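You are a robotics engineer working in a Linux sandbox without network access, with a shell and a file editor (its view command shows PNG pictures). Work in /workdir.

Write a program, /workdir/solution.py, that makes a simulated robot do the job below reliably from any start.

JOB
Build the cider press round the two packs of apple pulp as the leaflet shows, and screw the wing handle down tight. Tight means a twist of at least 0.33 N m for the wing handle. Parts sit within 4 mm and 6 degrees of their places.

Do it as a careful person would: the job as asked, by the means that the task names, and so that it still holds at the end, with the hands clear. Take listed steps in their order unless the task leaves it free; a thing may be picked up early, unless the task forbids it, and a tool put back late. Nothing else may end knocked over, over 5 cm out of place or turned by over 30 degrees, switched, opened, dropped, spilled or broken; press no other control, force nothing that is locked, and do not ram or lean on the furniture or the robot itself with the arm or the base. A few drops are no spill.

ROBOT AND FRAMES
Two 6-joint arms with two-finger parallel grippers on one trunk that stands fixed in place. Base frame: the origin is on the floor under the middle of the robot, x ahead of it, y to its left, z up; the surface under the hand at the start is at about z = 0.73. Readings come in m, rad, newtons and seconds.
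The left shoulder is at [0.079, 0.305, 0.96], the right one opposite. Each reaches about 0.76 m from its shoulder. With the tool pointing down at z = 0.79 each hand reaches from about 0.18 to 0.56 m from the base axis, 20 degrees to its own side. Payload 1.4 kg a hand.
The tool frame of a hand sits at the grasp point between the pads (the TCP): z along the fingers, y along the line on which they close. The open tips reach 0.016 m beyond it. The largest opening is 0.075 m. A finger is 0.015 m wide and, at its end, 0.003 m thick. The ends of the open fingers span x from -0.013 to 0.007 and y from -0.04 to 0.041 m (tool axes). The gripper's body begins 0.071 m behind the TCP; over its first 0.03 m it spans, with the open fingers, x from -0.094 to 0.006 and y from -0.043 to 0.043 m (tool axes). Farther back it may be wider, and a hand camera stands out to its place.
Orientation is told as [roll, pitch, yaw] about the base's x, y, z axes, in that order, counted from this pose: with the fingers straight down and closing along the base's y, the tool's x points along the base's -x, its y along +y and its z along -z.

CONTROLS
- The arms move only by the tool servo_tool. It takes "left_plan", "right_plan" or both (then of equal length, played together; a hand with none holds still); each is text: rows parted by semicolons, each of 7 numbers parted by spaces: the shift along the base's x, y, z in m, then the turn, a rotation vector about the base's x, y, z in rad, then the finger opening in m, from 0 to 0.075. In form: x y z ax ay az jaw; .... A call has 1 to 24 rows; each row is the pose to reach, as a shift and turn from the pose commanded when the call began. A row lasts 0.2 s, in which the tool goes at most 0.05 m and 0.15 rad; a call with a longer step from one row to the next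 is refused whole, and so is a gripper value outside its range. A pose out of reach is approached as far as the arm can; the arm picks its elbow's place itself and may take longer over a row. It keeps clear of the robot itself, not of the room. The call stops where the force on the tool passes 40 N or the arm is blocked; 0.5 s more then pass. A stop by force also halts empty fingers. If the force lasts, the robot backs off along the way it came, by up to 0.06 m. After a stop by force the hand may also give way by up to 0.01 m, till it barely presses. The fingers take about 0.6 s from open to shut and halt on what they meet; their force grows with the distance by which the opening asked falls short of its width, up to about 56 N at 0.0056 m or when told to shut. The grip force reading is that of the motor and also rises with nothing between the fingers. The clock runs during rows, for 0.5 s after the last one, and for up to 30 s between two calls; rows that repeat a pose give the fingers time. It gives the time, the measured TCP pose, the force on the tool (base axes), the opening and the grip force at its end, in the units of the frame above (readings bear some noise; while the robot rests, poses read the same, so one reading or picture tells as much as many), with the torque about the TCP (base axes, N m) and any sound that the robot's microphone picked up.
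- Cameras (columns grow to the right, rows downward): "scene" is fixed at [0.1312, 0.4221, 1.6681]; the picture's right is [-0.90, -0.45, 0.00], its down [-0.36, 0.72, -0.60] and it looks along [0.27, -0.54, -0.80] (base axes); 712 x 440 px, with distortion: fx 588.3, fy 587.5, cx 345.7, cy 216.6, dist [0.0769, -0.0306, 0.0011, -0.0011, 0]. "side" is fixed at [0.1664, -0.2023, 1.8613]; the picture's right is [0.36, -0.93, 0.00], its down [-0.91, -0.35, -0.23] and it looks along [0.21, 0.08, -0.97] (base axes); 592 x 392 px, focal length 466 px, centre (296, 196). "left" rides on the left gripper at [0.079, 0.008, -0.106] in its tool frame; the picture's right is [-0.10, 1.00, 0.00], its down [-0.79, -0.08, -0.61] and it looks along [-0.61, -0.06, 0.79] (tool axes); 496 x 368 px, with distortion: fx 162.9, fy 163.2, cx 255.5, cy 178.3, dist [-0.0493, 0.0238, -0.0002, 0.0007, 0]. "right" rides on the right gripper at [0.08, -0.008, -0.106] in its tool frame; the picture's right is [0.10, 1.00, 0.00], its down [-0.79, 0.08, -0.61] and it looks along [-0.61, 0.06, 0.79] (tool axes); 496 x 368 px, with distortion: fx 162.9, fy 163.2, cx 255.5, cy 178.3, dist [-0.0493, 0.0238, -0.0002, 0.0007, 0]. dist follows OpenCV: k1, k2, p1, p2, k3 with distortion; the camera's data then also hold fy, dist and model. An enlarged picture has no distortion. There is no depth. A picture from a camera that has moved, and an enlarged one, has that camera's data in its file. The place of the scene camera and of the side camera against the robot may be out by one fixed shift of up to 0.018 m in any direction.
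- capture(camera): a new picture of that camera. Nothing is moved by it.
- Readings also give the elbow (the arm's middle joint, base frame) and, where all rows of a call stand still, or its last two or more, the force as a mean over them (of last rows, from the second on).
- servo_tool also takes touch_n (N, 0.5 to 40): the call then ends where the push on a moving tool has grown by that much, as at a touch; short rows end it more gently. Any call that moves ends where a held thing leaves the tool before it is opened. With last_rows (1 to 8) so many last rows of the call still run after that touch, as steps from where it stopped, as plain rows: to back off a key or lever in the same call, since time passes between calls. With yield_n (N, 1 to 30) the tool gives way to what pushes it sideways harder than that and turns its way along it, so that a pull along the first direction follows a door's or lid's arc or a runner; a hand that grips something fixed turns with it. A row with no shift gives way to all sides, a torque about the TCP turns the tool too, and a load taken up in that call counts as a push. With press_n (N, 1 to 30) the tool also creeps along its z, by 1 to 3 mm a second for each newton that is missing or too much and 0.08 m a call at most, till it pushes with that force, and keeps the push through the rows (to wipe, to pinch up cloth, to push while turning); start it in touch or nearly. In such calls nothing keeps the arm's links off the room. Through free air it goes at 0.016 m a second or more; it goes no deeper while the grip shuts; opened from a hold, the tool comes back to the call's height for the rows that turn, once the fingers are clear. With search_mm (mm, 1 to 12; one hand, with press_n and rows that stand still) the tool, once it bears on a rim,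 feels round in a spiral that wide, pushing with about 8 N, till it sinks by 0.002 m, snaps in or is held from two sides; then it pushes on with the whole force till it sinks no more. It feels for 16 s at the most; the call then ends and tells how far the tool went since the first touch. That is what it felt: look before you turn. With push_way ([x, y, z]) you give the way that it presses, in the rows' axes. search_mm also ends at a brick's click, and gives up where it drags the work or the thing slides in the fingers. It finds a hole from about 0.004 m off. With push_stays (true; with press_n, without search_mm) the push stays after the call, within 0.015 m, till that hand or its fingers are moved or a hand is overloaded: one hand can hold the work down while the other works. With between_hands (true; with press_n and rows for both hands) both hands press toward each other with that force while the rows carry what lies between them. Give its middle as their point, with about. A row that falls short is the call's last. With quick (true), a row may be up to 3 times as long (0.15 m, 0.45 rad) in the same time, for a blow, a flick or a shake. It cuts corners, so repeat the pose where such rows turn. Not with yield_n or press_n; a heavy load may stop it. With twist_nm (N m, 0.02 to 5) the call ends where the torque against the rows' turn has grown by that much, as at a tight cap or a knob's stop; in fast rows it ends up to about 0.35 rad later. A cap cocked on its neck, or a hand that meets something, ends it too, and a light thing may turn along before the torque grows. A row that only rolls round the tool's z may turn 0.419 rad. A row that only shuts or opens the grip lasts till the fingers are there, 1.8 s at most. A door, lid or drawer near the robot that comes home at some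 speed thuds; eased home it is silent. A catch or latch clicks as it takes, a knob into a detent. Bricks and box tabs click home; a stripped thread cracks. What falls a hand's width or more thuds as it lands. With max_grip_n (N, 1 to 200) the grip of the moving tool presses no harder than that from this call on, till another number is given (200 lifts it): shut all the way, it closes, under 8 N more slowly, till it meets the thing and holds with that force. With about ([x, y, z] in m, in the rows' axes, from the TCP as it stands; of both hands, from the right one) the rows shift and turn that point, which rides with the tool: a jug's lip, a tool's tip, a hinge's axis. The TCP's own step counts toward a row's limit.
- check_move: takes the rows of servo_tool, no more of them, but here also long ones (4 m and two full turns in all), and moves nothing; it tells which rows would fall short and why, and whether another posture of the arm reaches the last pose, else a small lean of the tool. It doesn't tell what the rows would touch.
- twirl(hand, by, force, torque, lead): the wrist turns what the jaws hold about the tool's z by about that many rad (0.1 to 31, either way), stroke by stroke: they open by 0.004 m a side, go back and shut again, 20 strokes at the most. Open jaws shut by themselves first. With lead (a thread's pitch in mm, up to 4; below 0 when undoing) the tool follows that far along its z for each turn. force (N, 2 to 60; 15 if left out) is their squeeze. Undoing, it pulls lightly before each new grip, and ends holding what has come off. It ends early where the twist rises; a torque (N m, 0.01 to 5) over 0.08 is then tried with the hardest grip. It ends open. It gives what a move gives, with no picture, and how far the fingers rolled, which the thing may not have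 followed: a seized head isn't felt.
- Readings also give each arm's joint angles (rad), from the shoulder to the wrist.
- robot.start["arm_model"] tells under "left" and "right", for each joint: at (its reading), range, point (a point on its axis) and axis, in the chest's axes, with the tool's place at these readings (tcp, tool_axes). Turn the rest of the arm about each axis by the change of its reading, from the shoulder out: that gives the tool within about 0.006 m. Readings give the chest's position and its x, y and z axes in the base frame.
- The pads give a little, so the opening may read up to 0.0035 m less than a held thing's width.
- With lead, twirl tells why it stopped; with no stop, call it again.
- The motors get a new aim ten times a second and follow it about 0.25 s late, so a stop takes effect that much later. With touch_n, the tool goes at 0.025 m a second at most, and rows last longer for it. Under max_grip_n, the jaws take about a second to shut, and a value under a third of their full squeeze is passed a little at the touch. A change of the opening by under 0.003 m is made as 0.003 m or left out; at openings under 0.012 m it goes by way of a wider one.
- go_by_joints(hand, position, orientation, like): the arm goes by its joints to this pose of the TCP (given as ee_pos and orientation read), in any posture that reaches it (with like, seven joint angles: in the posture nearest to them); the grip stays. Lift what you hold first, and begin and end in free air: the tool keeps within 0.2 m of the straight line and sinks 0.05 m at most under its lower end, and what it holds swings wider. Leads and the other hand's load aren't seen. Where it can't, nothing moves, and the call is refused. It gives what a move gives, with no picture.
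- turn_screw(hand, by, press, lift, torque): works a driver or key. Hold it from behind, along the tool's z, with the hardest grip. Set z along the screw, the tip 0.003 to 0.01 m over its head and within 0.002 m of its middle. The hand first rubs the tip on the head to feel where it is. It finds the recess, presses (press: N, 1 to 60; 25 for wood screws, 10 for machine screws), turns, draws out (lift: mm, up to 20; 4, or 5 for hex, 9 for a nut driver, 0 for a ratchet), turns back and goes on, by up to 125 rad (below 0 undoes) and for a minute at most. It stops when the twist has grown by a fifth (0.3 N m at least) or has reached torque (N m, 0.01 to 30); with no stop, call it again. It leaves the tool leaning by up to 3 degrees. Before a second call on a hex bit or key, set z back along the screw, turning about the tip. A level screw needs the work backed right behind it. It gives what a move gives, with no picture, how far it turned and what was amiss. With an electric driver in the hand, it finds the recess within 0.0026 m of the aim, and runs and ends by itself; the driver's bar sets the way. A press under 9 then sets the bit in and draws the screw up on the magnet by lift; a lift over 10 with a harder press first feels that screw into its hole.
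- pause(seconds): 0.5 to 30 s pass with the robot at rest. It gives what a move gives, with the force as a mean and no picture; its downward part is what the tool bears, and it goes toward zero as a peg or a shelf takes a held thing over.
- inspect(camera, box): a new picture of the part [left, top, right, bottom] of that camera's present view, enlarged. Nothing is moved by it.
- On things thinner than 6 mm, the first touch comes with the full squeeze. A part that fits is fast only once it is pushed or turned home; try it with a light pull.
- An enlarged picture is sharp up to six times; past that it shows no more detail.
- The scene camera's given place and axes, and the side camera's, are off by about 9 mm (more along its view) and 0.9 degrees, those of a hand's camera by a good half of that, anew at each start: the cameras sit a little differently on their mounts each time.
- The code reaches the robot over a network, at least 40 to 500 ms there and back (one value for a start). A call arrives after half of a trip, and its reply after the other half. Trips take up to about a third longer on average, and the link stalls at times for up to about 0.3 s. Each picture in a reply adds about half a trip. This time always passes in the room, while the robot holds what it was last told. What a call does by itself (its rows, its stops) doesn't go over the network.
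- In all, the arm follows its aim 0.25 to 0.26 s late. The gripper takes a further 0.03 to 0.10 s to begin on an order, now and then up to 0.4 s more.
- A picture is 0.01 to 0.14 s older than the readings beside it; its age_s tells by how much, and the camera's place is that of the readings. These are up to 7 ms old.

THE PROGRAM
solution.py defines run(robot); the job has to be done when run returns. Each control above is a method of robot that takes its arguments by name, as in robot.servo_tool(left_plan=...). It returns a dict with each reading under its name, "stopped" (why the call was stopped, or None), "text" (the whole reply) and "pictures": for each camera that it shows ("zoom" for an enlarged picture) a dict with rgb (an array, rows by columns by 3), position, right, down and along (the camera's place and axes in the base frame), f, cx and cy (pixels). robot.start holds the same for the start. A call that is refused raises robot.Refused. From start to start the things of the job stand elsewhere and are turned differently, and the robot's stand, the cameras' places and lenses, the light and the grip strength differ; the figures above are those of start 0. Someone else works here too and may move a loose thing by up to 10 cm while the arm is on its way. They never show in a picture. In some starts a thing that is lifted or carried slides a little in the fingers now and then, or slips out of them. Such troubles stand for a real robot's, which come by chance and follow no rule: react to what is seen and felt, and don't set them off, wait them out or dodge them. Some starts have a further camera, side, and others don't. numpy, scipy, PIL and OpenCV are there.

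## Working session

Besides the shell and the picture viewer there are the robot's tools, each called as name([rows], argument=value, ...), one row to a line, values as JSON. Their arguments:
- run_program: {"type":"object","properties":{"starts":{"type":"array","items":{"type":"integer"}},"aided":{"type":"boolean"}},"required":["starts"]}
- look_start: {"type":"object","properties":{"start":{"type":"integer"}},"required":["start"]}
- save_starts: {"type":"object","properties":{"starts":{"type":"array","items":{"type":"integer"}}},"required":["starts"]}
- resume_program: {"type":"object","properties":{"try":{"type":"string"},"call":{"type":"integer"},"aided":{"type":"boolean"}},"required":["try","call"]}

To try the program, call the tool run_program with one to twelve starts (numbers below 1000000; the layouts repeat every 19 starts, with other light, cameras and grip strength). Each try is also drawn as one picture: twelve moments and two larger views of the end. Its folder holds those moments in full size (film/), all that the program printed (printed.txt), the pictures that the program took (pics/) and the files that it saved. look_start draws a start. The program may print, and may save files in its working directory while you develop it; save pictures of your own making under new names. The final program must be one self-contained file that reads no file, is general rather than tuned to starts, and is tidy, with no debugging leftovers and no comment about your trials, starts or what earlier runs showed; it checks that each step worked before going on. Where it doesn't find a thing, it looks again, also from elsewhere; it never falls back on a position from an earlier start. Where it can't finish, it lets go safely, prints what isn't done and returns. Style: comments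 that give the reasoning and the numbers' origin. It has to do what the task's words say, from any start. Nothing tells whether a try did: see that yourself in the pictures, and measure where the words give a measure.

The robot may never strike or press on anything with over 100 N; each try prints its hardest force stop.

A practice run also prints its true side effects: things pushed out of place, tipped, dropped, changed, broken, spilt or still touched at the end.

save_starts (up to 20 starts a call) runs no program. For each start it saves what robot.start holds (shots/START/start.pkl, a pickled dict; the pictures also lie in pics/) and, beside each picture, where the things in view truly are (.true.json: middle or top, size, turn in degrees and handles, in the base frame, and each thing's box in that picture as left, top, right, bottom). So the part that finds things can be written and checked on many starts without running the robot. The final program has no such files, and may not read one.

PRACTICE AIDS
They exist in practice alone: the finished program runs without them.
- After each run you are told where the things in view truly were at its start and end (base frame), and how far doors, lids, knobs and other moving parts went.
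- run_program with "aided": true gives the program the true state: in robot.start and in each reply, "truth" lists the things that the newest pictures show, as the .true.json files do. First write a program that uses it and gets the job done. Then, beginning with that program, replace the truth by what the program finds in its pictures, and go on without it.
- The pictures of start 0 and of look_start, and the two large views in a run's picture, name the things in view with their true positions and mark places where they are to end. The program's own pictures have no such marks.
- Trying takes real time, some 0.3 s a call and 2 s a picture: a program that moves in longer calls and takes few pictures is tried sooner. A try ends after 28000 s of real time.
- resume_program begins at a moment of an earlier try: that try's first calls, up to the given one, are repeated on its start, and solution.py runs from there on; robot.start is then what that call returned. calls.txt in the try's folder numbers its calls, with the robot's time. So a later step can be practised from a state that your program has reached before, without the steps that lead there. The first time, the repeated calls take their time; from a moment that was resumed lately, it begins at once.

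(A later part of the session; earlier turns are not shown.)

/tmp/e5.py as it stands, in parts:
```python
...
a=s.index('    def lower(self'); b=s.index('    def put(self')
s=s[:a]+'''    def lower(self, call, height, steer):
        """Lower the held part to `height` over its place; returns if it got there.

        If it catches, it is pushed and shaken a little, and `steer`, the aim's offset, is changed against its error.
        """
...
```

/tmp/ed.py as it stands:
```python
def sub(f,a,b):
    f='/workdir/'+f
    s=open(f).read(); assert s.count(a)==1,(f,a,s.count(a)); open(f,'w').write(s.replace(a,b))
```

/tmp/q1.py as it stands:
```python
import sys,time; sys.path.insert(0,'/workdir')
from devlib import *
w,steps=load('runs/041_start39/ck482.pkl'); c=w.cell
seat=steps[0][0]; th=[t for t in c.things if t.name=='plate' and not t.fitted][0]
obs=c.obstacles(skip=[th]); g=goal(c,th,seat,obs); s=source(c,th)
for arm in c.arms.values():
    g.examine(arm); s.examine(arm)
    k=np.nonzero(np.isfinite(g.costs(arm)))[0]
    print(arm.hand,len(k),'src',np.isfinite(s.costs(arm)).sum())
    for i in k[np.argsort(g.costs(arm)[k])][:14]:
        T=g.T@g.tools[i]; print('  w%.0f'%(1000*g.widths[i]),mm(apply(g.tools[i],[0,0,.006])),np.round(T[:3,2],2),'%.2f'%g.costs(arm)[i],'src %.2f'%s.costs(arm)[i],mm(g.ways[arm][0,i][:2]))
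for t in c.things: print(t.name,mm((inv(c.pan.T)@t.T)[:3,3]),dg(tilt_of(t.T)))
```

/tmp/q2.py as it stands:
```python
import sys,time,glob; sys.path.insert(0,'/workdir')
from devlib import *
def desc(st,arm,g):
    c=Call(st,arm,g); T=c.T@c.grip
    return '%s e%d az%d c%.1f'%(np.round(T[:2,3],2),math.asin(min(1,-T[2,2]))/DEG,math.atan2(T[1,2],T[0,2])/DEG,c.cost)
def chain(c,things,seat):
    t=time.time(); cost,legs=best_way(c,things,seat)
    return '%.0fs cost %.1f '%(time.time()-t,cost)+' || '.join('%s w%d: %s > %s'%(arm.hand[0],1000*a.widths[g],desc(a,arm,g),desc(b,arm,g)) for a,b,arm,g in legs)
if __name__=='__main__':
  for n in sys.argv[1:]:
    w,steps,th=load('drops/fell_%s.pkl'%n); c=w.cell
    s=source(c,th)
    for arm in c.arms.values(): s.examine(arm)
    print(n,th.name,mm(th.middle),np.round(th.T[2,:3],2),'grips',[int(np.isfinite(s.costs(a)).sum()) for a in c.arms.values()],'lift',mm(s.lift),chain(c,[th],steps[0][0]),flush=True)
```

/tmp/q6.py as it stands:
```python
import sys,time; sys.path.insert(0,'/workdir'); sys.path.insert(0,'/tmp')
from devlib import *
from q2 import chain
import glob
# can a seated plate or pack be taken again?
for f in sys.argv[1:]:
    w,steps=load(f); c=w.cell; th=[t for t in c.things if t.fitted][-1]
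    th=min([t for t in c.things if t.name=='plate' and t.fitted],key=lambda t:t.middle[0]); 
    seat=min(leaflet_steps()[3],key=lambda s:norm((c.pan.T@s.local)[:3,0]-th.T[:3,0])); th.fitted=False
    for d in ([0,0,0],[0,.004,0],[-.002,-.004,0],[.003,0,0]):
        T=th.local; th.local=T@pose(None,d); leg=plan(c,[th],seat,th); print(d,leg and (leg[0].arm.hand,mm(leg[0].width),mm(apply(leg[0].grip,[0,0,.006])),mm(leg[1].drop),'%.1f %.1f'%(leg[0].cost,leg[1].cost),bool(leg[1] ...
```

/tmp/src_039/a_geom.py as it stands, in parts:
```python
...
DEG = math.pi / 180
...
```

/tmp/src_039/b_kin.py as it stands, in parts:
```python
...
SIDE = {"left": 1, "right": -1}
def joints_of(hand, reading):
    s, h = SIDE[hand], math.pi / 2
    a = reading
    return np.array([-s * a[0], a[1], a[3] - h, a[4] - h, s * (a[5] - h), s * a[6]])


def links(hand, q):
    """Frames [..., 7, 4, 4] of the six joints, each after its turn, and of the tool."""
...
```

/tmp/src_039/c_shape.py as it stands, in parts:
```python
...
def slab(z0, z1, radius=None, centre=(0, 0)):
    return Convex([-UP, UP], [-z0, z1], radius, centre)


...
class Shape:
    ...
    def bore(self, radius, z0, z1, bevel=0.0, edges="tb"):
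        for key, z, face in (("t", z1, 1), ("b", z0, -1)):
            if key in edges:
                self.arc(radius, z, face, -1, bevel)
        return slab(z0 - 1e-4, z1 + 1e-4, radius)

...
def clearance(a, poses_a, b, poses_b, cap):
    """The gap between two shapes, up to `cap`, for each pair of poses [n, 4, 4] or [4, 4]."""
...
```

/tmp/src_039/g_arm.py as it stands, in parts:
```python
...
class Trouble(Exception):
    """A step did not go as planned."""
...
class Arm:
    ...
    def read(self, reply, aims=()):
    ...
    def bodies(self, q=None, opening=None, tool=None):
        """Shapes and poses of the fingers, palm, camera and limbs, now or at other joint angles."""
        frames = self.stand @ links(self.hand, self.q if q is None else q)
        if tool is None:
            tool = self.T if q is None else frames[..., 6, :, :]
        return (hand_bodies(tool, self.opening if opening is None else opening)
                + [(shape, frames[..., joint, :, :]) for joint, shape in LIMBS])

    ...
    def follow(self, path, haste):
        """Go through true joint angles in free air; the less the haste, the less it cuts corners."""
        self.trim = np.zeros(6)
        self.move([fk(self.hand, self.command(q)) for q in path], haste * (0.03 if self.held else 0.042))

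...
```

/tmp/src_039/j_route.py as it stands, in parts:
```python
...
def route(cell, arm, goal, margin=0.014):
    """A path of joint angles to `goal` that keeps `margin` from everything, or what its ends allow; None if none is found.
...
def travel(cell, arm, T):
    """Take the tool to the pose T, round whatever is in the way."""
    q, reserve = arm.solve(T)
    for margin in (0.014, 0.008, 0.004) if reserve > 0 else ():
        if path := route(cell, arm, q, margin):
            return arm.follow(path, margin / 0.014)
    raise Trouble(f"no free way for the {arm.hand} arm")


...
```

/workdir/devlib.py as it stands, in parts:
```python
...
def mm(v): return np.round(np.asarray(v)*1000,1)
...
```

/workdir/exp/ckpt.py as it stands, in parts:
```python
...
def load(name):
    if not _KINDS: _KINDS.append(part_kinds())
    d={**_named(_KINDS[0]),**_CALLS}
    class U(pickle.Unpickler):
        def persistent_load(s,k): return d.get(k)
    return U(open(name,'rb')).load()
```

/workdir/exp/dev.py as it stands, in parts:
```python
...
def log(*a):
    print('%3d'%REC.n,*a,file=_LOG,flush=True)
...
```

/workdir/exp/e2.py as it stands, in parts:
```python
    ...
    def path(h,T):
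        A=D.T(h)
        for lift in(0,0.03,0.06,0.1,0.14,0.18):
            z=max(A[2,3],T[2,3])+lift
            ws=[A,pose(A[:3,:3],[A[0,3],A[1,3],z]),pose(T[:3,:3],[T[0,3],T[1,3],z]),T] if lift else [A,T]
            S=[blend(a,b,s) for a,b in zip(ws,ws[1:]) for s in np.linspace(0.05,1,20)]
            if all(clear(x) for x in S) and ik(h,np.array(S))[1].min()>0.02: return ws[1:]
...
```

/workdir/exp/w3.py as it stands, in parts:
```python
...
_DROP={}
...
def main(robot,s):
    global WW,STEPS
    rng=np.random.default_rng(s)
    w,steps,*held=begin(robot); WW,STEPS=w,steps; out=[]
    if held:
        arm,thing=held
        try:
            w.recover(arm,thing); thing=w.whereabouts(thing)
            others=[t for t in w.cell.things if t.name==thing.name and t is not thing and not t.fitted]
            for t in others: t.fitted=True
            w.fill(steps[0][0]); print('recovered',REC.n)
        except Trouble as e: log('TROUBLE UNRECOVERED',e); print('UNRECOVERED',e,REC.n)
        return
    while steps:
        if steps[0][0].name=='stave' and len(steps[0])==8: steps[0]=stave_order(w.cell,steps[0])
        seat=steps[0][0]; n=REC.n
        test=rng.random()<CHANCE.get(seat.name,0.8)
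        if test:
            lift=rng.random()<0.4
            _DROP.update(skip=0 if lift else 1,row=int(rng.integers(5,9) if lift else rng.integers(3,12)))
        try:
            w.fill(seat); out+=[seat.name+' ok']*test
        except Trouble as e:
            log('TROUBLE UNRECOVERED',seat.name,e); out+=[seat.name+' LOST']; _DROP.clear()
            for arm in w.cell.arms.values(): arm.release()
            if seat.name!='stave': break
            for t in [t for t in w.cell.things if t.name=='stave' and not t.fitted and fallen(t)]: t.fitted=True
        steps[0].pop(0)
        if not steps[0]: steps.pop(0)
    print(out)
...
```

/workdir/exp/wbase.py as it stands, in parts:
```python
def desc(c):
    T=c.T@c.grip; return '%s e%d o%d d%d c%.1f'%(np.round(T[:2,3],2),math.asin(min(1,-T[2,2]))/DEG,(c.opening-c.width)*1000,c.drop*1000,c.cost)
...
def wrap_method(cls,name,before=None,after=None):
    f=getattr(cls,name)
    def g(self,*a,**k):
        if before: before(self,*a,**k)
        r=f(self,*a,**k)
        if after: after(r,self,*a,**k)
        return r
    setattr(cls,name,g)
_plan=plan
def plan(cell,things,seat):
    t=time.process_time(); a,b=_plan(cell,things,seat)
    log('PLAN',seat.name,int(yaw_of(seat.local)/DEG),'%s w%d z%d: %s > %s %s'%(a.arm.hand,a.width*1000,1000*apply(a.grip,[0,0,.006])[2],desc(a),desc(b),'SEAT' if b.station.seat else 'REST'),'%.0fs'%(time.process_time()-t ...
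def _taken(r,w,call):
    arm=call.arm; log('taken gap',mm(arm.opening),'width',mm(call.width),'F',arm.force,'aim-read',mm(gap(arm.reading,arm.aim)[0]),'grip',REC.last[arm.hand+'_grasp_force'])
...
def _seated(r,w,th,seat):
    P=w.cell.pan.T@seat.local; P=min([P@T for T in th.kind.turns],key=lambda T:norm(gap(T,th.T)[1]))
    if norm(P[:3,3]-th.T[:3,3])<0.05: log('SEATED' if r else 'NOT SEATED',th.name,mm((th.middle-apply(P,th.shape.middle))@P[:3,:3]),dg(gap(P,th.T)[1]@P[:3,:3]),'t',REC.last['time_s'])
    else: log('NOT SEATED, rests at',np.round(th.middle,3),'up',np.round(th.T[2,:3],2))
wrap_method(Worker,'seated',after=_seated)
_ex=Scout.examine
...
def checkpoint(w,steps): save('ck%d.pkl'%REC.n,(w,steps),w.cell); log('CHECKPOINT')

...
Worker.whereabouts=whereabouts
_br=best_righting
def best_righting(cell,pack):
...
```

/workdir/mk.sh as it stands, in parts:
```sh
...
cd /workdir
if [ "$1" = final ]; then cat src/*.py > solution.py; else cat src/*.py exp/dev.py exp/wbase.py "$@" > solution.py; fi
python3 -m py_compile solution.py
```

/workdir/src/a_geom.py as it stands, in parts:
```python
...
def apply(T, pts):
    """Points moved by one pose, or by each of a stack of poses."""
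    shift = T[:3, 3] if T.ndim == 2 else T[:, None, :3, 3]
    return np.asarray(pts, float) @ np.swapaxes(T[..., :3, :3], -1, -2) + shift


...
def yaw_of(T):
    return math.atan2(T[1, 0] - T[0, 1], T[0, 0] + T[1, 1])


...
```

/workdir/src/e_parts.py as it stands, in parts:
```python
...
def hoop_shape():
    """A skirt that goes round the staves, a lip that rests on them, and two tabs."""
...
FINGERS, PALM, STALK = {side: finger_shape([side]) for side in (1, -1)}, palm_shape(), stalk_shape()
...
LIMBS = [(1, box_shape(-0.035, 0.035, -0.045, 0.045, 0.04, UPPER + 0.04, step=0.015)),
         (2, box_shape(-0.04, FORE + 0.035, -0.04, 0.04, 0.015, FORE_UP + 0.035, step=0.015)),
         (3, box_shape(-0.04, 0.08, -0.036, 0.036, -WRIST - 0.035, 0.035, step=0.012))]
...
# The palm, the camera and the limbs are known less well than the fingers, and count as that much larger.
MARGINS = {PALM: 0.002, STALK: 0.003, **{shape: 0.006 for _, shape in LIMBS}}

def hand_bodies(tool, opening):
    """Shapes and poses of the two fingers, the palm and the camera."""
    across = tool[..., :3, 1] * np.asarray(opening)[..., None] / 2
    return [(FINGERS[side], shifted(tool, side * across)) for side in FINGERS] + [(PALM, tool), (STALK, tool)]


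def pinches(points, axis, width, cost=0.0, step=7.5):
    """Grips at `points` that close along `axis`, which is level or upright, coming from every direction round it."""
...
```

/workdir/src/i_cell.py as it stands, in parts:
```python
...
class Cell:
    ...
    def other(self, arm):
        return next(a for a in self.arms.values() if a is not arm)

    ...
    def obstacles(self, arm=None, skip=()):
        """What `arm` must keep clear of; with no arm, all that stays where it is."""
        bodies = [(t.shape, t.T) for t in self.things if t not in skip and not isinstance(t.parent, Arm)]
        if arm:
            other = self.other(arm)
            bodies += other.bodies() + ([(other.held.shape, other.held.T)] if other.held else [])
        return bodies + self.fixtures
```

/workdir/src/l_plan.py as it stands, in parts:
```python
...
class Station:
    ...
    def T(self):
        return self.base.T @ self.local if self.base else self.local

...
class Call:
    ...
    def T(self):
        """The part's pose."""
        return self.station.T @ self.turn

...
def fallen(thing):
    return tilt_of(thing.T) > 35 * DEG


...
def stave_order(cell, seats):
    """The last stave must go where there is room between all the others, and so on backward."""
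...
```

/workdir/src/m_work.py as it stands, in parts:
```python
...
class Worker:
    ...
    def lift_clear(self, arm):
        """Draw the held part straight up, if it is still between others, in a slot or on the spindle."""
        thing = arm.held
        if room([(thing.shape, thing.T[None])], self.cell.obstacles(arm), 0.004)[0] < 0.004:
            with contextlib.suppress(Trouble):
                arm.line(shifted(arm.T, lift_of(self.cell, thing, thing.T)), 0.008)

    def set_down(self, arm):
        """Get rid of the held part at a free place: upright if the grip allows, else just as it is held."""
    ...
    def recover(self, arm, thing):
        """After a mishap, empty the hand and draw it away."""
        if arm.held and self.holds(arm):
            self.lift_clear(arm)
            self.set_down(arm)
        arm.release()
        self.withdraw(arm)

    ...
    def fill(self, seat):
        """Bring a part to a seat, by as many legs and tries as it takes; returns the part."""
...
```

```bash
cd /workdir; grep -n "hoop" src/e_parts.py; python3 - <<'EOF'
import sys; sys.path.insert(0,'/workdir')
from devlib import *
sh=hoop_shape()
for r,wd,z in ((64.2,23.5,15),(63.5,25,15),(64.2,23.5,19)):
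  g=pinches([r,0,z],np.array([1.,0,0]),wd,2.5,10); tools=np.array([a[0] for a in g])
  print([mm(clearance(b,p,sh,np.eye(4),0.003))[13:24] for b,p in hand_bodies(tools,np.full(len(g),wd/1000+.006))][:2])
EOF
sed -n 117,122p src/e_parts.py
```

```text
57:def hoop_shape():
204:    stave, pack, hoop, plate, block, collar, wing = ([] for _ in range(7))
208:    hoop += pinches([0, 65.4, 32], y, 5.3) + pinches([0, 65.4, 32], -y, 5.3)
213:        # The higher a plate is held, the less it has to drop inside the hoop.
231:            hoop += pinches(64.2 * out + 15 * UP, sign * out, 23.5, 2.5, 10)
243:        Kind("hoop", hoop_shape(), 2, hoop), Kind("plate", plate_shape(), 1, plate),
[array([3., 3., 3., 3., 3., 3., 3., 3., 3., 3., 3.]), array([ 0.2,  0.4,  0.1,  0.2,  0.6,  0.2,  0.2,  0.2, -1.5, -3. , -4.9])]
[array([3., 3., 3., 3., 3., 3., 3., 3., 3., 3., 3.]), array([ 0.2,  0.4,  0.1,  0.2,  0.6,  0.2,  0.2,  0.2, -1. , -3.3, -4.4])]
[array([3., 3., 3., 3., 3., 3., 3., 3., 3., 3., 3.]), array([ 0.3,  0.5,  0.2,  0.3,  0.2,  0.2,  0.1,  0.3, -0.1, -2.5, -4.7])]
    s = Shape()
    # In mm: z, then x of the back and of the front, then the thickness.
    layers = [(-57, -90, 10, 22), (-45, -86, 9.4, 17.8), (-35, -60, 8.7, 14.3), (-24, -37.8, 7.9, 10.3),
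              (-12, -27.7, 7, 6.7), (9, -12.1, 5.5, 4.2), (16, -6, 5, 3.2)]
    for side in sides:
        rings = [np.c_[oblong(back, front, *sorted(side * (np.array([0.5, thick]) + 500 * opening))), [z] * 4] / 1000
```

```bash
cd /workdir; python3 - <<'EOF'
exec(open('/tmp/ed.py').read())
sub('src/c_shape.py','return slab(z0 - 1e-4, z1 + 1e-4, radius)','return slab(-1, 1, radius)')
EOF
grep -n "hollow\|slab(" src/e_parts.py | cut -c1-170; python3 /tmp/q2.py 3_1223 5_623; python3 /tmp/q1.py | head -12; python3 /tmp/q6.py runs/041_start39/ck482.pkl
```

```text
19:    s.cylinder(0.107, 0.0275, 0.0447, 0.001, hollow=slab(PAN_FLOOR, 1, 0.1006))
62:    s.cylinder(0.0759, 0, HOOP_H, 0.002, "v", slab(-1, 1, 0.0715))
78:    s.prism(oblong(-0.046, 0.046, -0.018, 0.018), 0, BLOCK_H, 0.0003, hollow=s.bore(0.0069, 0, BLOCK_H))
84:    s.cylinder(0.019, 0, COLLAR_H, 0.0007, hollow=s.bore(0.0066, 0, COLLAR_H, 0.0007))
90:    s.cylinder(0.015, 0, WING_H, 0.0007, hollow=s.bore(0.0061, 0, WING_H, 0.0005))
3_1223 hoop [588.7 -56.5 775.2] [-0.34 -0.12  0.93] grips [0, 10] lift [ 0.  0. 25.] 0s cost 3.0 r w23: [ 0.57 -0.12] e65 az12 c0.4 > [0.53 0.  ] e50 az56 c0.1
5_623 hoop [ 551.7 -159.5  776.6] [ 0.13 -0.22  0.97] grips [0, 61] lift [ 0.  0. 25.] 1s cost 0.9 r w5: [ 0.54 -0.23] e43 az7 c0.6 > [ 0.45 -0.06] e37 az-11 c0.3
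left 103 src 0
  w60 [29.  0. 39.] [ 0.95  0.17 -0.26] 0.06 src inf [ 1. 75.]
  w60 [29.  0. 39.] [ 0.91  0.16 -0.38] 0.06 src inf [ 1. 75.]
  w60 [29.  0. 39.] [ 0.85  0.15 -0.5 ] 0.06 src inf [ 1. 75.]
  w60 [29.  0. 39.] [ 0.78  0.14 -0.61] 0.09 src inf [ 1. 75.]
  w60 [29.  0. 39.] [ 0.7   0.12 -0.71] 0.12 src inf [ 1. 75.]
  w60 [29.  0. 39.] [ 0.6   0.1  -0.79] 0.15 src inf [ 1. 75.]
  w60 [29.  0. 39.] [ 0.98  0.17 -0.13] 0.16 src inf [ 1. 75.]
  w60 [29.  0. 39.] [ 0.49  0.09 -0.87] 0.21 src inf [ 1. 75.]
  w16 [ 29. -21.  39.] [ 0.14 -0.78 -0.61] 0.23 src inf [ 1.  28.6]
  w60 [29.  0. 39.] [ 0.38  0.07 -0.92] 0.30 src inf [ 1.  72.6]
  w16 [ 29. -21.  39.] [ 0.12 -0.7  -0.71] 0.35 src inf [ 1.  28.6]
[0, 0, 0] ('right', np.float64(59.6), array([29.,  0., 39.]), np.float64(1.0), '0.2 0.2', True)
[0, 0.004, 0] ('left', np.float64(59.6), array([29.,  0., 39.]), np.float64(1.0), '0.2 0.2', True)
[-0.002, -0.004, 0] ('right', np.float64(59.6), array([29.,  0., 39.]), np.float64(1.0), '0.3 0.2', True)
[0.003, 0, 0] ('left', np.float64(15.6), array([29., 11., 33.]), np.float64(1.0), '0.7 0.7', True)
```

```bash
cd /workdir; sed -n 20,222p src/g_arm.py; grep -h "UNRECOVERED\|>>" runs/039_start*/log.txt | cut -c5-120 | sed 's/[0-9.]\+/N/g' | sort | uniq -c | sort -rn | head -12
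```

```text
class Arm:
    """One arm: where its tool truly is, and moves to true poses.

    The true joint angles are the read ones plus fixed offsets (the task gives 2
    to 6 degrees at the tool) plus a sag in proportion to the weight's lever about
    each joint; the swivel, which no weight bears on, lags by its backlash instead.
    The whole arm also stands a little shifted and tilted. What is left
    is play, a twist of the tool that fades as it moves. The read angles in turn
    trail the aim as springs do, and by their friction.
    """

    PLAY = spread6(0.9, 0.17)
    GIVE = 1 / np.array([80, 80, 80, 11, 10, 10])    # rad per N m, from how far the joints trail under a known weight
    FRICTION = np.array([2, 5.5, 3.3, 2.5, 3.1, 2.4]) / 1000    # rad, half of what a joint's lag changes by as it turns back
    HAND_WEIGHT, HAND_CENTRE, BACKLASH = 9.0, np.array([-0.028, 0, -0.1]), 0.002

    def __init__(self, robot, belief, hand):
        self.robot, self.belief, self.hand = robot, belief, hand
        # Offsets, sags, play and stand; means and spreads are from fitting this model to pictures of the pan.
        self.errors = np.r_[np.zeros(6), self.BACKLASH, 0.03, 0.01, 0.05, 0.11, 0.1, np.zeros(12)]
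        offsets, sags = [0.012, 0.015, 0.015, 0.065, 0.04, 0.04], [0.0006, 0.015, 0.025, 0.04, 0.04, 0.07]
        self.trim, self.swivel = np.zeros(6), 0.0
        self.slot = belief.enrol(self, np.r_[offsets, sags, self.PLAY, spread6(4, [0.3, 0.7, 0.05])])
        self.foot = pose(None, [SWIVEL_X, SIDE[hand] * SWIVEL_Y, SHOULDER_Z])
        self.reading = self.held = None
        self.load = 0.0, np.zeros(3)    # the weight that the tool bears, and its centre
        self.read(robot.start)
        self.aim, self.jaw = self.reading, 0.075
        # At the start the TCP is only millimetres off its reading, so the shift all but cancels the offsets there.
        mix = np.eye(24)
        mix[18:21, :6] = -(adjoint(pose(None, -self.T[:3, 3])) @ joint_twists(hand, self.q))[:3]
        belief.cov[self.slot, self.slot] = mix @ belief.cov[self.slot, self.slot] @ mix.T

    def read(self, reply, aims=()):
        self.posture = list(reply[self.hand + "_joint angles"])
        self.angles = joints_of(self.hand, self.posture)
        turn = Rotation.from_euler("xyz", reply[self.hand + "_orientation"]).as_matrix()
        # The pose and the joint angles are read with separate noise, so their mean is better than either.
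        reading = blend(pose(turn @ TOOL_DOWN, reply[self.hand + "_ee_pos"]), fk(self.hand, self.angles), 0.4)
        self.opening = reply[self.hand + "_finger_gap"]
        self.force, self.torque = (np.array(reply[self.hand + key]) for key in ("_wrist_force", "_wrist_torque"))
        if self.reading is not None:
            shift, turn = gap(self.reading, reading)
            keep = math.exp(-norm(shift) / 0.08 - norm(turn) / 0.4 - 0.06 * (norm(shift) > 0.00025))
            play, cov = slice(self.slot.start + 12, self.slot.start + 18), self.belief.cov
            self.errors[12:18] *= keep
            cov[play] *= keep
            cov[:, play] *= keep
            cov[play, play] += np.diag(self.PLAY ** 2) * (1 - keep ** 2)
        self.reading = reading
        self.swing(ik(self.hand, np.array([*aims, reading]))[0][:, 0])
        self.levers = self.levers_at(self.angles)
        self.residue = inv(fk(self.hand, self.angles)) @ reading
        self.correct(0)

    def swing(self, angles):
        """Follow the swivel's outer side through the motor's angles; it only moves once the backlash is taken up."""
        for angle in [*angles[np.abs(angles - angles[-1]) > 0.015], angles[-1]]:
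            self.swivel = np.clip(self.swivel, angle - self.BACKLASH, angle + self.BACKLASH)
        self.slack = (self.swivel - angles[-1]) / self.BACKLASH

    def torques(self, q, force, point, twist=np.zeros(3)):
        """The joint torques with which `point` (tool frame) exerts a force and a twist (base axes)."""
        return joint_twists(self.hand, q).T @ np.r_[force, np.cross(apply(fk(self.hand, q), point), force) + twist]

    def levers_at(self, q):
        weight, centre = self.load
        levers = self.torques(q, -UP, self.HAND_CENTRE) + self.torques(q, -UP * weight / self.HAND_WEIGHT, centre)
        return np.r_[self.slack, levers[1:]]

    def correct(self, errors):
        self.errors = self.errors + errors
        self.q = self.angles + self.errors[:6] + self.errors[6:12] * self.levers
        self.stand = nudged(self.foot, self.errors[18:]) @ inv(self.foot)
        self.T = nudged(self.tool_at(self.q) @ self.residue, self.errors[12:18])

    def jacobian(self):
        J, twists = np.zeros((6, len(self.belief.cov))), adjoint(self.stand) @ joint_twists(self.hand, self.q)
        J[:, self.slot] = np.c_[twists, twists * self.levers, adjoint(self.T), adjoint(self.stand @ self.foot)]
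        return J

    def tool_at(self, q):
        return self.stand @ fk(self.hand, q)

    def solve(self, T):
        """The true joint angles for true tool poses, and their reserve."""
        return ik(self.hand, inv(self.stand) @ T, self.q - self.angles)

    def bodies(self, q=None, opening=None, tool=None):
        """Shapes and poses of the fingers, palm, camera and limbs, now or at other joint angles."""
        frames = self.stand @ links(self.hand, self.q if q is None else q)
        if tool is None:
            tool = self.T if q is None else frames[..., 6, :, :]
        return (hand_bodies(tool, self.opening if opening is None else opening)
                + [(shape, frames[..., joint, :, :]) for joint, shape in LIMBS])

    def room(self, q, opening, obstacles, cap, load=None):
        """For each posture, the least gap to the obstacles and to the arm's own root; `load` is a shape and its grip."""
        bodies = self.bodies(q, np.broadcast_to(opening, len(q)))
        carried = [(load[0], bodies[2][1] @ load[1])] if load else []
        gaps = room(bodies + carried, obstacles, cap)
        for shape, poses in bodies[:4] + carried:
            for own in ((SHOULDER, self.stand @ links(self.hand, q)[:, 0]), bodies[4]):
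                gaps = np.minimum(gaps, clearance(shape, poses, *own, cap))
        return gaps

    def command(self, q):
        """The joint aims that, but for friction, hold the load at the true angles q."""
        read = q - self.errors[:6] - self.errors[6:12] * self.levers_at(q - (self.q - self.angles))
        return read + self.GIVE * self.torques(q, UP * self.load[0], self.load[1])

    def aim_for(self, T, force=np.zeros(3), point=np.zeros(3), twist=np.zeros(3)):
        """The aim that has the tool at the true pose T, pushing with `force` at `point` and twisting."""
        q = self.solve(T)[0]
        return fk(self.hand, self.command(q) + self.trim + self.GIVE * self.torques(q, force, point, twist))

    def retrim(self):
        """In free air, put down to friction whatever the tool now trails its aim."""
        self.trim = np.clip(ik(self.hand, self.aim)[0] - self.command(self.solve(self.T)[0]), -0.04, 0.04)

    def stale_trim(self):
        """The share of the trim that the last move's friction left, and that goes once the joints turn again."""
        return 0.65 * np.clip(self.trim, -2 * self.FRICTION, 2 * self.FRICTION)

    def run(self, aims):
        """Command a row for each of `aims`; returns why it stopped, or None."""
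        for k in range(0, len(aims), 24):
            rows = [np.r_[np.concatenate(gap(self.aim, T)), self.jaw] for T in aims[k:k + 24]]
            plan = "; ".join(" ".join(f"{value:.5f}" for value in row) for row in rows)
            reply = self.robot.servo_tool(**{self.hand + "_plan": plan})
            self.read(reply, [] if reply["stopped"] else aims[k:k + 24])
            stopped = reply["stopped"] or ("out of reach" if f"{self.hand} hand out of reach" in reply["text"] else None)
            if stopped:
                self.anchor()
                return stopped
            self.aim = aims[k:k + 24][-1]
        return None

    def anchor(self):
        """Command the pose that the tool has: rows count from the commanded pose, which a stop leaves unknown."""
        self.aim, self.trim = self.reading, np.zeros(6)
        turn = Rotation.from_matrix(self.aim[:3, :3] @ TOOL_DOWN.T).as_euler("xyz")
        with contextlib.suppress(self.robot.Refused):
            self.read(self.robot.go_by_joints(hand=self.hand, position=self.aim[:3, 3].tolist(),
                                              orientation=turn.tolist(), like=self.posture))

    def paced(self, aims, pace):
        """Rows from the present aim through `aims`, of at most `pace` m and 4 rad a metre of it, easing in and out."""
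        aims = [self.aim, *aims]
        steps = [max(norm(d) / pace, norm(w) / min(0.14, 4 * pace + 0.02), 1e-6)
                 for d, w in map(gap, aims, aims[1:])]
        marks = np.r_[0, np.cumsum(steps)]
        n = math.ceil(marks[-1] + (1.0 if marks[-1] > 1 else 0))
        speed = np.ones(n)
        speed[[0, -1]] = 0.5 if n > 2 else 1
        rows = []
        for mark in np.cumsum(speed) / speed.sum() * marks[-1]:
            k = min(np.searchsorted(marks, mark) - 1, len(steps) - 1)
            rows.append(blend(aims[k], aims[k + 1], (mark - marks[k]) / steps[k]))
        return rows

    def move(self, aims, pace):
        # The wrist still creeps for some tenths of a second, which would spoil the next picture.
        stopped = self.run(self.paced(aims, pace) + [aims[-1]] * 2)
        if stopped:
            raise Trouble(f"the {self.hand} arm was stopped: {stopped}")

    def follow(self, path, haste):
        """Go through true joint angles in free air; the less the haste, the less it cuts corners."""
        self.trim = np.zeros(6)
        self.move([fk(self.hand, self.command(q)) for q in path], haste * (0.03 if self.held else 0.042))

    def line(self, T, pace=0.015):
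        """Go straight to the true pose T."""
        shift, turn = gap(self.T, T)
        n, steps = 1 + int(norm(shift) / 0.03 + norm(turn) / 0.2), self.solve(T)[0] - self.q
        # A joint that turns lags the way it now goes.
        self.trim += (1 - np.exp(-np.abs(steps) / 0.01)) * (self.FRICTION * np.sign(steps) - self.stale_trim())
        self.move([self.aim_for(blend(self.T, T, (k + 1) / n)) for k in range(n)], pace)

    def settle(self, T, within=0.0012, point=np.zeros(3), tries=4):
        """Go straight to T in free air, and on till `point` (tool frame) is `within` of its place."""
        for _ in range(tries):
            self.retrim()
            if norm(apply(self.T, point) - apply(T, point)) < within and norm(gap(self.T, T)[1]) < 8 * within:
                break
            self.line(T)
        if norm(apply(self.T, point) - apply(T, point)) > 0.005:
            raise Trouble(f"something holds the {self.hand} hand back")

    def fingers(self, opening):
        self.jaw = min(0.075, max(0.0, opening))
        self.run([self.aim] * 2)

    def release(self):
        """Count the hand as empty."""
        if self.held:
            self.held.attach(None)
        self.held, self.load = None, (0.0, np.zeros(3))


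      6 TROUBLE UNRECOVERED stave not to be seen: stave
      5  TROUBLE UNRECOVERED stave not to be seen: stave
      4    >> servo_tool None ['heard: thud']
      3     >> servo_tool None ['right hand out of reach, approached as far as the arm can: row N (row N: the arm would meet
      3     >> servo_tool None ['heard: thud']
      2 TROUBLE UNRECOVERED stave no grip will bring a stave to its place
      2  TROUBLE UNRECOVERED hoop not to be seen: hoop
      1 TROUBLE UNRECOVERED hoop a hoop could not be fitted
      1  TROUBLE UNRECOVERED stave the left arm was stopped: out of reach
      1  TROUBLE UNRECOVERED stave a stave could not be fitted
      1    >> servo_tool stopped in row N (right hand): the held thing left the tool; the commanded pose is now the measured
      1    >> servo_tool stopped in row N (left hand): the held thing left the tool; the commanded pose is now the measured 
```

```bash
cd /workdir; grep -h "out of reach" runs/0[34]*/log.txt | cut -c1-260 | head -8
```

```text
1156    >> servo_tool None ['left hand out of reach, approached as far as the arm can: row 20 (row 20: the arm would meet the other arm; short by 0.004 m and 0.035 rad)']
1156 TROUBLE UNRECOVERED stave the left arm was stopped: out of reach
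1157    >> servo_tool None ['right hand out of reach, approached as far as the arm can: row 1 (row 1: the arm would meet the other arm; short by 0.019 m and 0.052 rad)']
1158 TROUBLE the right arm was stopped: out of reach held False gap 33.0 at [0.563 0.386 0.795] t 2080.5
1161    >> servo_tool None ['right hand out of reach, approached as far as the arm can: row 1 (row 1: the arm would meet the other arm; short by 0.017 m and 0.017 rad)']
1162 TROUBLE the right arm was stopped: out of reach held False gap 33.0 at [0.562 0.386 0.795] t 2088.3
1165    >> servo_tool None ['right hand out of reach, approached as far as the arm can: row 1 (row 1: the arm would meet the other arm; short by 0.014 m and 0.017 rad)']
1166 TROUBLE the right arm was stopped: out of reach held False gap 33.0 at [0.562 0.385 0.796] t 2096.0
```

```bash
cd /workdir; sed -n 1,20p src/g_arm.py; python3 - <<'EOF'
import sys,pickle; sys.path.insert(0,'/workdir')
from devlib import *
import glob
f=[f for f in glob.glob('runs/039*/log.txt') if '1156    >>' in open(f).read()][0]; print(f)
fh=open(f.replace('log.txt','rec.pkl'),'rb')
for n in range(1162):
    name,k,r=pickle.load(fh)
    if n in(1156,1157,1161):
        B={}
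        for h in SIDE:
            fr=links(h,joints_of(h,r[h+'_joint angles'])); B[h]=hand_bodies(fr[6],r[h+'_finger_gap'])+[(s,fr[j]) for j,s in LIMBS]
        G=np.array([[clearance(a,Ta,b,Tb,0.08)[0] for b,Tb in B['right']] for a,Ta in B['left']]); print(n,mm(G.min()),np.unravel_index(G.argmin(),G.shape))
EOF
```

```text
# ---------------------------------------------------------------------- arms
class Trouble(Exception):
    """A step did not go as planned."""


def room(bodies, obstacles, cap=0.012):
    """For each pose of the moving bodies, the least gap to the obstacles, up to `cap`."""
    boxes = np.array([apply(T, shape.corners) for shape, T in obstacles])
    lows, highs = boxes.min(1), boxes.max(1)
    gaps = np.full(len(bodies[0][1]), cap)
    for shape, poses in bodies:
        extra = MARGINS.get(shape, 0.0)
        box = apply(poses, shape.corners)
        near = ((box.min(1)[:, None] < highs + cap + extra) & (box.max(1)[:, None] > lows - cap - extra)).all(2)
        for k in np.nonzero(near.any(0))[0]:
            rows = np.nonzero(near[:, k] & (gaps > 0))[0]
            if len(rows):
                gaps[rows] = np.minimum(gaps[rows], clearance(shape, poses[rows], *obstacles[k], cap + extra) - extra)
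    return gaps

runs/039_start3/log.txt
1156 8.4 (np.int64(1), np.int64(6))
1157 8.4 (np.int64(1), np.int64(6))
1161 9.9 (np.int64(1), np.int64(6))
```

```bash
cd /workdir; python3 - <<'EOF'
exec(open('/tmp/ed.py').read())
sub('src/g_arm.py','''    lows, highs = boxes.min(1), boxes.max(1)
    gaps = np.full(len(bodies[0][1]), cap)
    for shape, poses in bodies:
        extra = MARGINS.get(shape, 0.0)
        box = apply(poses, shape.corners)
        near = ((box.min(1)[:, None] < highs + cap + extra) & (box.max(1)[:, None] > lows - cap - extra)).all(2)
''','''    # The robot itself stops an arm that comes within about 15 mm of the other.
    berths = np.array([0.015 * (shape in MARGINS) for shape, _ in obstacles])
    gaps = np.full(len(bodies[0][1]), cap)
    for shape, poses in bodies:
        extra, box = MARGINS.get(shape, 0.0) + berths, apply(poses, shape.corners)
        lows, highs = boxes.min(1) - cap - extra[:, None], boxes.max(1) + cap + extra[:, None]
        near = ((box.min(1)[:, None] < highs) & (box.max(1)[:, None] > lows)).all(2)
''')
sub('src/g_arm.py','*obstacles[k], cap + extra) - extra)','*obstacles[k], cap + extra[k]) - extra[k])')
sub('src/e_parts.py','MARGINS = {PALM: 0.002,','MARGINS = {FINGERS[1]: 0.0, FINGERS[-1]: 0.0, PALM: 0.002,')
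sub('src/j_route.py','''            if path := route(cell, arm, q, margin):
                return arm.follow(path, margin / 0.014)
    raise Trouble(f"no free place''','''            with contextlib.suppress(Trouble):
                if path := route(cell, arm, q, margin):
                    return arm.follow(path, margin / 0.014)
    raise Trouble(f"no free place''')
s=open('exp/wbase.py').read()
a=s.index('def plan('); b=s.index('def _taken')
s=s[:a]+'''def plan(cell,things,seat,begun):
    t=time.process_time(); r=_plan(cell,things,seat,begun)
    if not r: log('PLAN none',seat.name,[(np.round(t.middle,3),np.round(t.T[2,:3],2)) for t in things][:2]); return r
    a,b=r
    log('PLAN',seat.name,int(yaw_of(seat.local)/DEG),'%s w%d z%d: %s > %s %s'%(a.arm.hand,a.width*1000,1000*apply(a.grip,[0,0,.006])[2],desc(a),desc(b),'SEAT' if b.station.seat else 'REST'),'fallen'*fallen(a.station.thing),'%.0fs'%(time.process_time()-t)); return a,b
'''+s[b:]
s=s.replace("log('SEATED' if r else 'NOT SEATED'","log('SEATED' if r<0.8 else 'NOT SEATED'").replace("wrap_method(Worker,'seated'","wrap_method(Worker,'misfit'")
s=s.replace("_br=best_righting","""_fa=find_again
def find_again(scout,thing,guesses=()):
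    was=thing.middle; r=_fa(scout,thing,guesses); log('TROUBLE hunted',r.name,'moved',mm(r.middle-was),'to',np.round(r.middle,3),'up',np.round(r.T[2,:3],2),'t',REC.last['time_s']); return r
wrap_method(Hunt,'best',after=lambda r,h,sc,name,g,spot: log('TROUBLE  rating %.2f'%r[0],name,len(h.shots),np.round(apply(r[1],h.cell.kinds[name].shape.middle),3),np.round(r[1][2,:3],2)))
_br=best_righting""")
open('exp/wbase.py','w').write(s)
s=open('exp/w3.py').read()
a=s.index('    if held:'); 
s=s[:a]+'''    if held:
        arm,thing=held; w.doubtful=[]; w.cell.kinds[thing.name]
        w.recover(arm,thing); find_again(w.scout,thing)
    while steps:
        if steps[0][0].name=='stave' and len(steps[0])==8 and not held: steps[0]=stave_order(w.cell,steps[0])
        seat=steps[0][0]; checkpoint(w,steps)
        test=rng.random()<CHANCE.get(seat.name,0.7) and not held
        if test:
            lift=rng.random()<0.4
            _DROP.update(skip=0 if lift else 1,row=int(rng.integers(5,9) if lift else rng.integers(3,12)))
        try:
            w.fill(seat); out+=[seat.name+' ok']*test
        except Trouble as e:
            log('TROUBLE UNRECOVERED',seat.name,e); out+=[seat.name+' LOST']; checkpoint(w,steps); break
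        steps[0].pop(0)
        if not steps[0]: steps.pop(0)
    print(out,w.doubtful,REC.n)
CHANCE={'stave':0.35,'pack':0.0}
'''
open('exp/w3.py','w').write(s)
EOF
./mk.sh exp/w3.py; cp -r src /tmp/src_042
```

```text
(no output)
```

run_program(starts=[1,3,9,12])

```text
start 1: the program ran to its end; ended at 993 s after 520 calls; force stops 0; side effects: none; picture: runs/042_start1/film.png
truly, at the start (base frame, m): press pan middle [0.422, -0.007, 0.838], turned -80.0 degrees; oak stave middle [0.565, 0.328, 0.796], turned -91.0 degrees; oak stave middle [0.564, 0.238, 0.796], turned -91.0 degrees; oak stave middle [0.51, 0.328, 0.796], turned -91.0 degrees; oak stave middle [0.509, 0.238, 0.796], turned -91.0 degrees; oak stave middle [0.455, 0.329, 0.796], turned -91.0 degrees; oak stave middle [0.454, 0.239, 0.796], turned -91.0 degrees; oak stave middle [0.4, 0.329, 0.796], turned -91.0 degrees; oak stave middle [0.399, 0.239, 0.796], turned -91.0 degrees; pack of apple pulp middle [0.327, 0.394, 0.786], turned 158.0 degrees; half round plate middle [0.398, -0.256, 0.757], turned -87.0 degrees; pack of apple pulp middle [0.324, 0.204, 0.786], turned 127.0 degrees; half round plate middle [0.405, -0.368, 0.757], turned -87.0 degrees; basket hoop middle [0.513, -0.275, 0.759], turned -87.0 degrees; bridge block middle [0.537, -0.387, 0.751], turned -87.0 degrees; thrust collar middle [0.297, -0.377, 0.745], turned -26.0 degrees
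truly, at the end (base frame, m): press pan middle [0.422, -0.007, 0.838], turned -80.0 degrees; oak stave middle [0.62, 0.426, 0.735], turned 3.0 degrees; oak stave middle [0.486, 0.029, 0.817], turned -57.0 degrees; oak stave middle [0.383, -0.038, 0.817], turned 123.0 degrees; oak stave middle [0.495, -0.018, 0.817], turned -102.0 degrees; oak stave middle [0.401, 0.047, 0.817], turned 32.0 degrees; oak stave middle [0.421, -0.064, 0.817], turned -12.0 degrees; oak stave middle [0.447, 0.056, 0.817], turned 167.0 degrees; oak stave middle [0.467, -0.056, 0.817], turned -147.0 degrees; pack of apple pulp middle [0.406, -0.009, 0.807], turned 100.0 degrees; half round plate middle [0.398, -0.256, 0.757], turned -87.0 degrees; pack of apple pulp middle [0.463, 0.0, 0.807], turned -80.0 degrees; half round plate middle [0.405, -0.368, 0.757], turned -87.0 degrees; basket hoop middle [0.513, -0.275, 0.759], turned -87.0 degrees; bridge block middle [0.537, -0.387, 0.751], turned -87.0 degrees; thrust collar middle [0.297, -0.377, 0.745], turned -26.0 degrees
['stave ok', 'stave ok', 'stave LOST'] [] 520

start 3: the program ran to its end; ended at 2075 s after 981 calls; force stops 0; side effects: none; picture: runs/042_start3/film.png
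truly, at the start (base frame, m): press pan middle [0.466, 0.043, 0.838], turned -83.0 degrees; oak stave middle [0.563, 0.388, 0.796], turned -91.0 degrees; oak stave middle [0.561, 0.298, 0.796], turned -91.0 degrees; oak stave middle [0.508, 0.389, 0.796], turned -91.0 degrees; oak stave middle [0.506, 0.299, 0.796], turned -91.0 degrees; oak stave middle [0.453, 0.39, 0.796], turned -91.0 degrees; oak stave middle [0.451, 0.3, 0.796], turned -91.0 degrees; oak stave middle [0.398, 0.391, 0.796], turned -91.0 degrees; oak stave middle [0.396, 0.301, 0.796], turned -91.0 degrees; pack of apple pulp middle [0.331, 0.447, 0.786], turned -71.0 degrees; half round plate middle [0.404, -0.194, 0.757], turned -90.0 degrees; pack of apple pulp middle [0.308, 0.303, 0.786], turned 163.0 degrees; half round plate middle [0.408, -0.366, 0.757], turned -114.0 degrees; basket hoop middle [0.536, -0.205, 0.759], turned 2.0 degrees; bridge block middle [0.535, -0.333, 0.751], turned -90.0 degrees; thrust collar middle [0.288, -0.327, 0.743], turned 80.0 degrees
truly, at the end (base frame, m): press pan middle [0.466, 0.043, 0.838], turned -83.0 degrees; oak stave middle [0.448, 0.098, 0.817], turned -151.0 degrees; oak stave middle [0.532, 0.074, 0.817], turned -61.0 degrees; oak stave middle [0.538, 0.027, 0.817], turned -105.0 degrees; oak stave middle [0.42, 0.061, 0.817], turned 74.0 degrees; oak stave middle [0.462, -0.015, 0.817], turned 164.0 degrees; oak stave middle [0.425, 0.014, 0.817], turned 119.0 degrees; oak stave middle [0.496, 0.103, 0.817], turned -16.0 degrees; oak stave middle [0.508, -0.009, 0.817], turned -151.0 degrees; pack of apple pulp middle [0.507, 0.047, 0.807], turned -84.0 degrees; half round plate middle [0.506, 0.048, 0.872], turned -84.0 degrees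; pack of apple pulp middle [0.448, 0.038, 0.807], turned 97.0 degrees; half round plate middle [0.448, 0.04, 0.872], turned 97.0 degrees; basket hoop middle [0.477, 0.044, 0.881], turned 97.0 degrees; bridge block middle [0.479, 0.045, 0.903], turned -83.0 degrees; thrust collar middle [0.478, 0.044, 0.922], turned -125.0 degrees
['stave ok', 'stave ok', 'stave ok', 'plate ok', 'plate ok', 'collar ok'] [] 981

start 9: the program ran to its end; ended at 1183 s after 704 calls; force stops 0; side effects: none; picture: runs/042_start9/film.png
truly, at the start (base frame, m): press pan middle [0.506, 0.109, 0.838], turned -93.0 degrees; oak stave middle [0.614, 0.438, 0.796], turned -87.0 degrees; oak stave middle [0.618, 0.348, 0.796], turned -87.0 degrees; oak stave middle [0.559, 0.435, 0.796], turned -87.0 degrees; oak stave middle [0.563, 0.345, 0.796], turned -87.0 degrees; oak stave middle [0.504, 0.433, 0.796], turned -87.0 degrees; oak stave middle [0.508, 0.343, 0.796], turned -87.0 degrees; oak stave middle [0.449, 0.43, 0.796], turned -87.0 degrees; oak stave middle [0.453, 0.34, 0.796], turned -87.0 degrees; pack of apple pulp middle [0.351, 0.485, 0.786], turned -126.0 degrees; half round plate middle [0.451, -0.128, 0.757], turned -89.0 degrees; pack of apple pulp middle [0.393, 0.326, 0.786], turned -87.0 degrees; half round plate middle [0.413, -0.287, 0.757], turned -97.0 degrees; basket hoop middle [0.565, -0.152, 0.759], turned -89.0 degrees; bridge block middle [0.584, -0.265, 0.751], turned -89.0 degrees; thrust collar middle [0.339, -0.273, 0.743], turned -9.0 degrees
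truly, at the end (base frame, m): press pan middle [0.506, 0.109, 0.838], turned -93.0 degrees; oak stave middle [0.463, 0.135, 0.817], turned -116.0 degrees; oak stave middle [0.46, 0.089, 0.817], turned 109.0 degrees; oak stave middle [0.574, 0.082, 0.817], turned -116.0 degrees; oak stave middle [0.576, 0.129, 0.817], turned -71.0 degrees; oak stave middle [0.545, 0.164, 0.817], turned 154.0 degrees; oak stave middle [0.498, 0.167, 0.817], turned 19.0 degrees; oak stave middle [0.539, 0.051, 0.817], turned -161.0 degrees; oak stave middle [0.492, 0.053, 0.817], turned -26.0 degrees; pack of apple pulp middle [0.49, 0.108, 0.807], turned 87.0 degrees; half round plate middle [0.548, 0.107, 0.872], turned -94.0 degrees; pack of apple pulp middle [0.546, 0.108, 0.807], turned -93.0 degrees; half round plate middle [0.49, 0.111, 0.872], turned 87.0 degrees; basket hoop middle [0.517, 0.109, 0.881], turned -93.0 degrees; bridge block middle [0.371, -0.04, 0.742], turned -90.0 degrees; thrust collar middle [0.339, -0.273, 0.743], turned -9.0 degrees
['stave ok', 'stave ok', 'block LOST'] [] 704

start 12: the program ran to its end; ended at 2035 s after 1079 calls; force stops 0; side effects: none; picture: runs/042_start12/film.png
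truly, at the start (base frame, m): press pan middle [0.443, 0.144, 0.838], turned -90.0 degrees; oak stave middle [0.563, 0.474, 0.796], turned -91.0 degrees; oak stave middle [0.561, 0.384, 0.796], turned -91.0 degrees; oak stave middle [0.508, 0.474, 0.796], turned -91.0 degrees; oak stave middle [0.506, 0.384, 0.796], turned -91.0 degrees; oak stave middle [0.453, 0.475, 0.796], turned -91.0 degrees; oak stave middle [0.451, 0.385, 0.796], turned -91.0 degrees; oak stave middle [0.398, 0.476, 0.796], turned -91.0 degrees; oak stave middle [0.396, 0.386, 0.796], turned -91.0 degrees; pack of apple pulp middle [0.321, 0.492, 0.786], turned 88.0 degrees; half round plate middle [0.401, -0.083, 0.757], turned -91.0 degrees; pack of apple pulp middle [0.305, 0.322, 0.786], turned 134.0 degrees; half round plate middle [0.399, -0.195, 0.757], turned -91.0 degrees; basket hoop middle [0.514, -0.111, 0.759], turned -91.0 degrees; bridge block middle [0.529, -0.225, 0.751], turned -91.0 degrees; thrust collar middle [0.318, -0.128, 0.746], turned 92.0 degrees
truly, at the end (base frame, m): press pan middle [0.443, 0.144, 0.838], turned -90.0 degrees; oak stave middle [0.513, 0.167, 0.817], turned 112.0 degrees; oak stave middle [0.512, 0.12, 0.817], turned -113.0 degrees; oak stave middle [0.479, 0.086, 0.817], turned 22.0 degrees; oak stave middle [0.48, 0.2, 0.817], turned 157.0 degrees; oak stave middle [0.399, 0.121, 0.817], turned 112.0 degrees; oak stave middle [0.433, 0.201, 0.817], turned -158.0 degrees; oak stave middle [0.431, 0.087, 0.817], turned 157.0 degrees; oak stave middle [0.399, 0.168, 0.817], turned 67.0 degrees; pack of apple pulp middle [0.43, 0.145, 0.807], turned 89.0 degrees; half round plate middle [0.426, 0.145, 0.872], turned 90.0 degrees; pack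 of apple pulp middle [0.484, 0.143, 0.807], turned -91.0 degrees; half round plate middle [0.484, 0.145, 0.872], turned -91.0 degrees; basket hoop middle [0.454, 0.143, 0.881], turned -91.0 degrees; bridge block middle [0.456, 0.144, 0.903], turned -90.0 degrees; thrust collar middle [0.455, 0.144, 0.922], turned -64.0 degrees
['stave ok', 'stave ok', 'stave ok', 'stave ok', 'stave ok', 'hoop ok', 'plate ok', 'block ok', 'collar ok', 'wing LOST'] [] 1079
```

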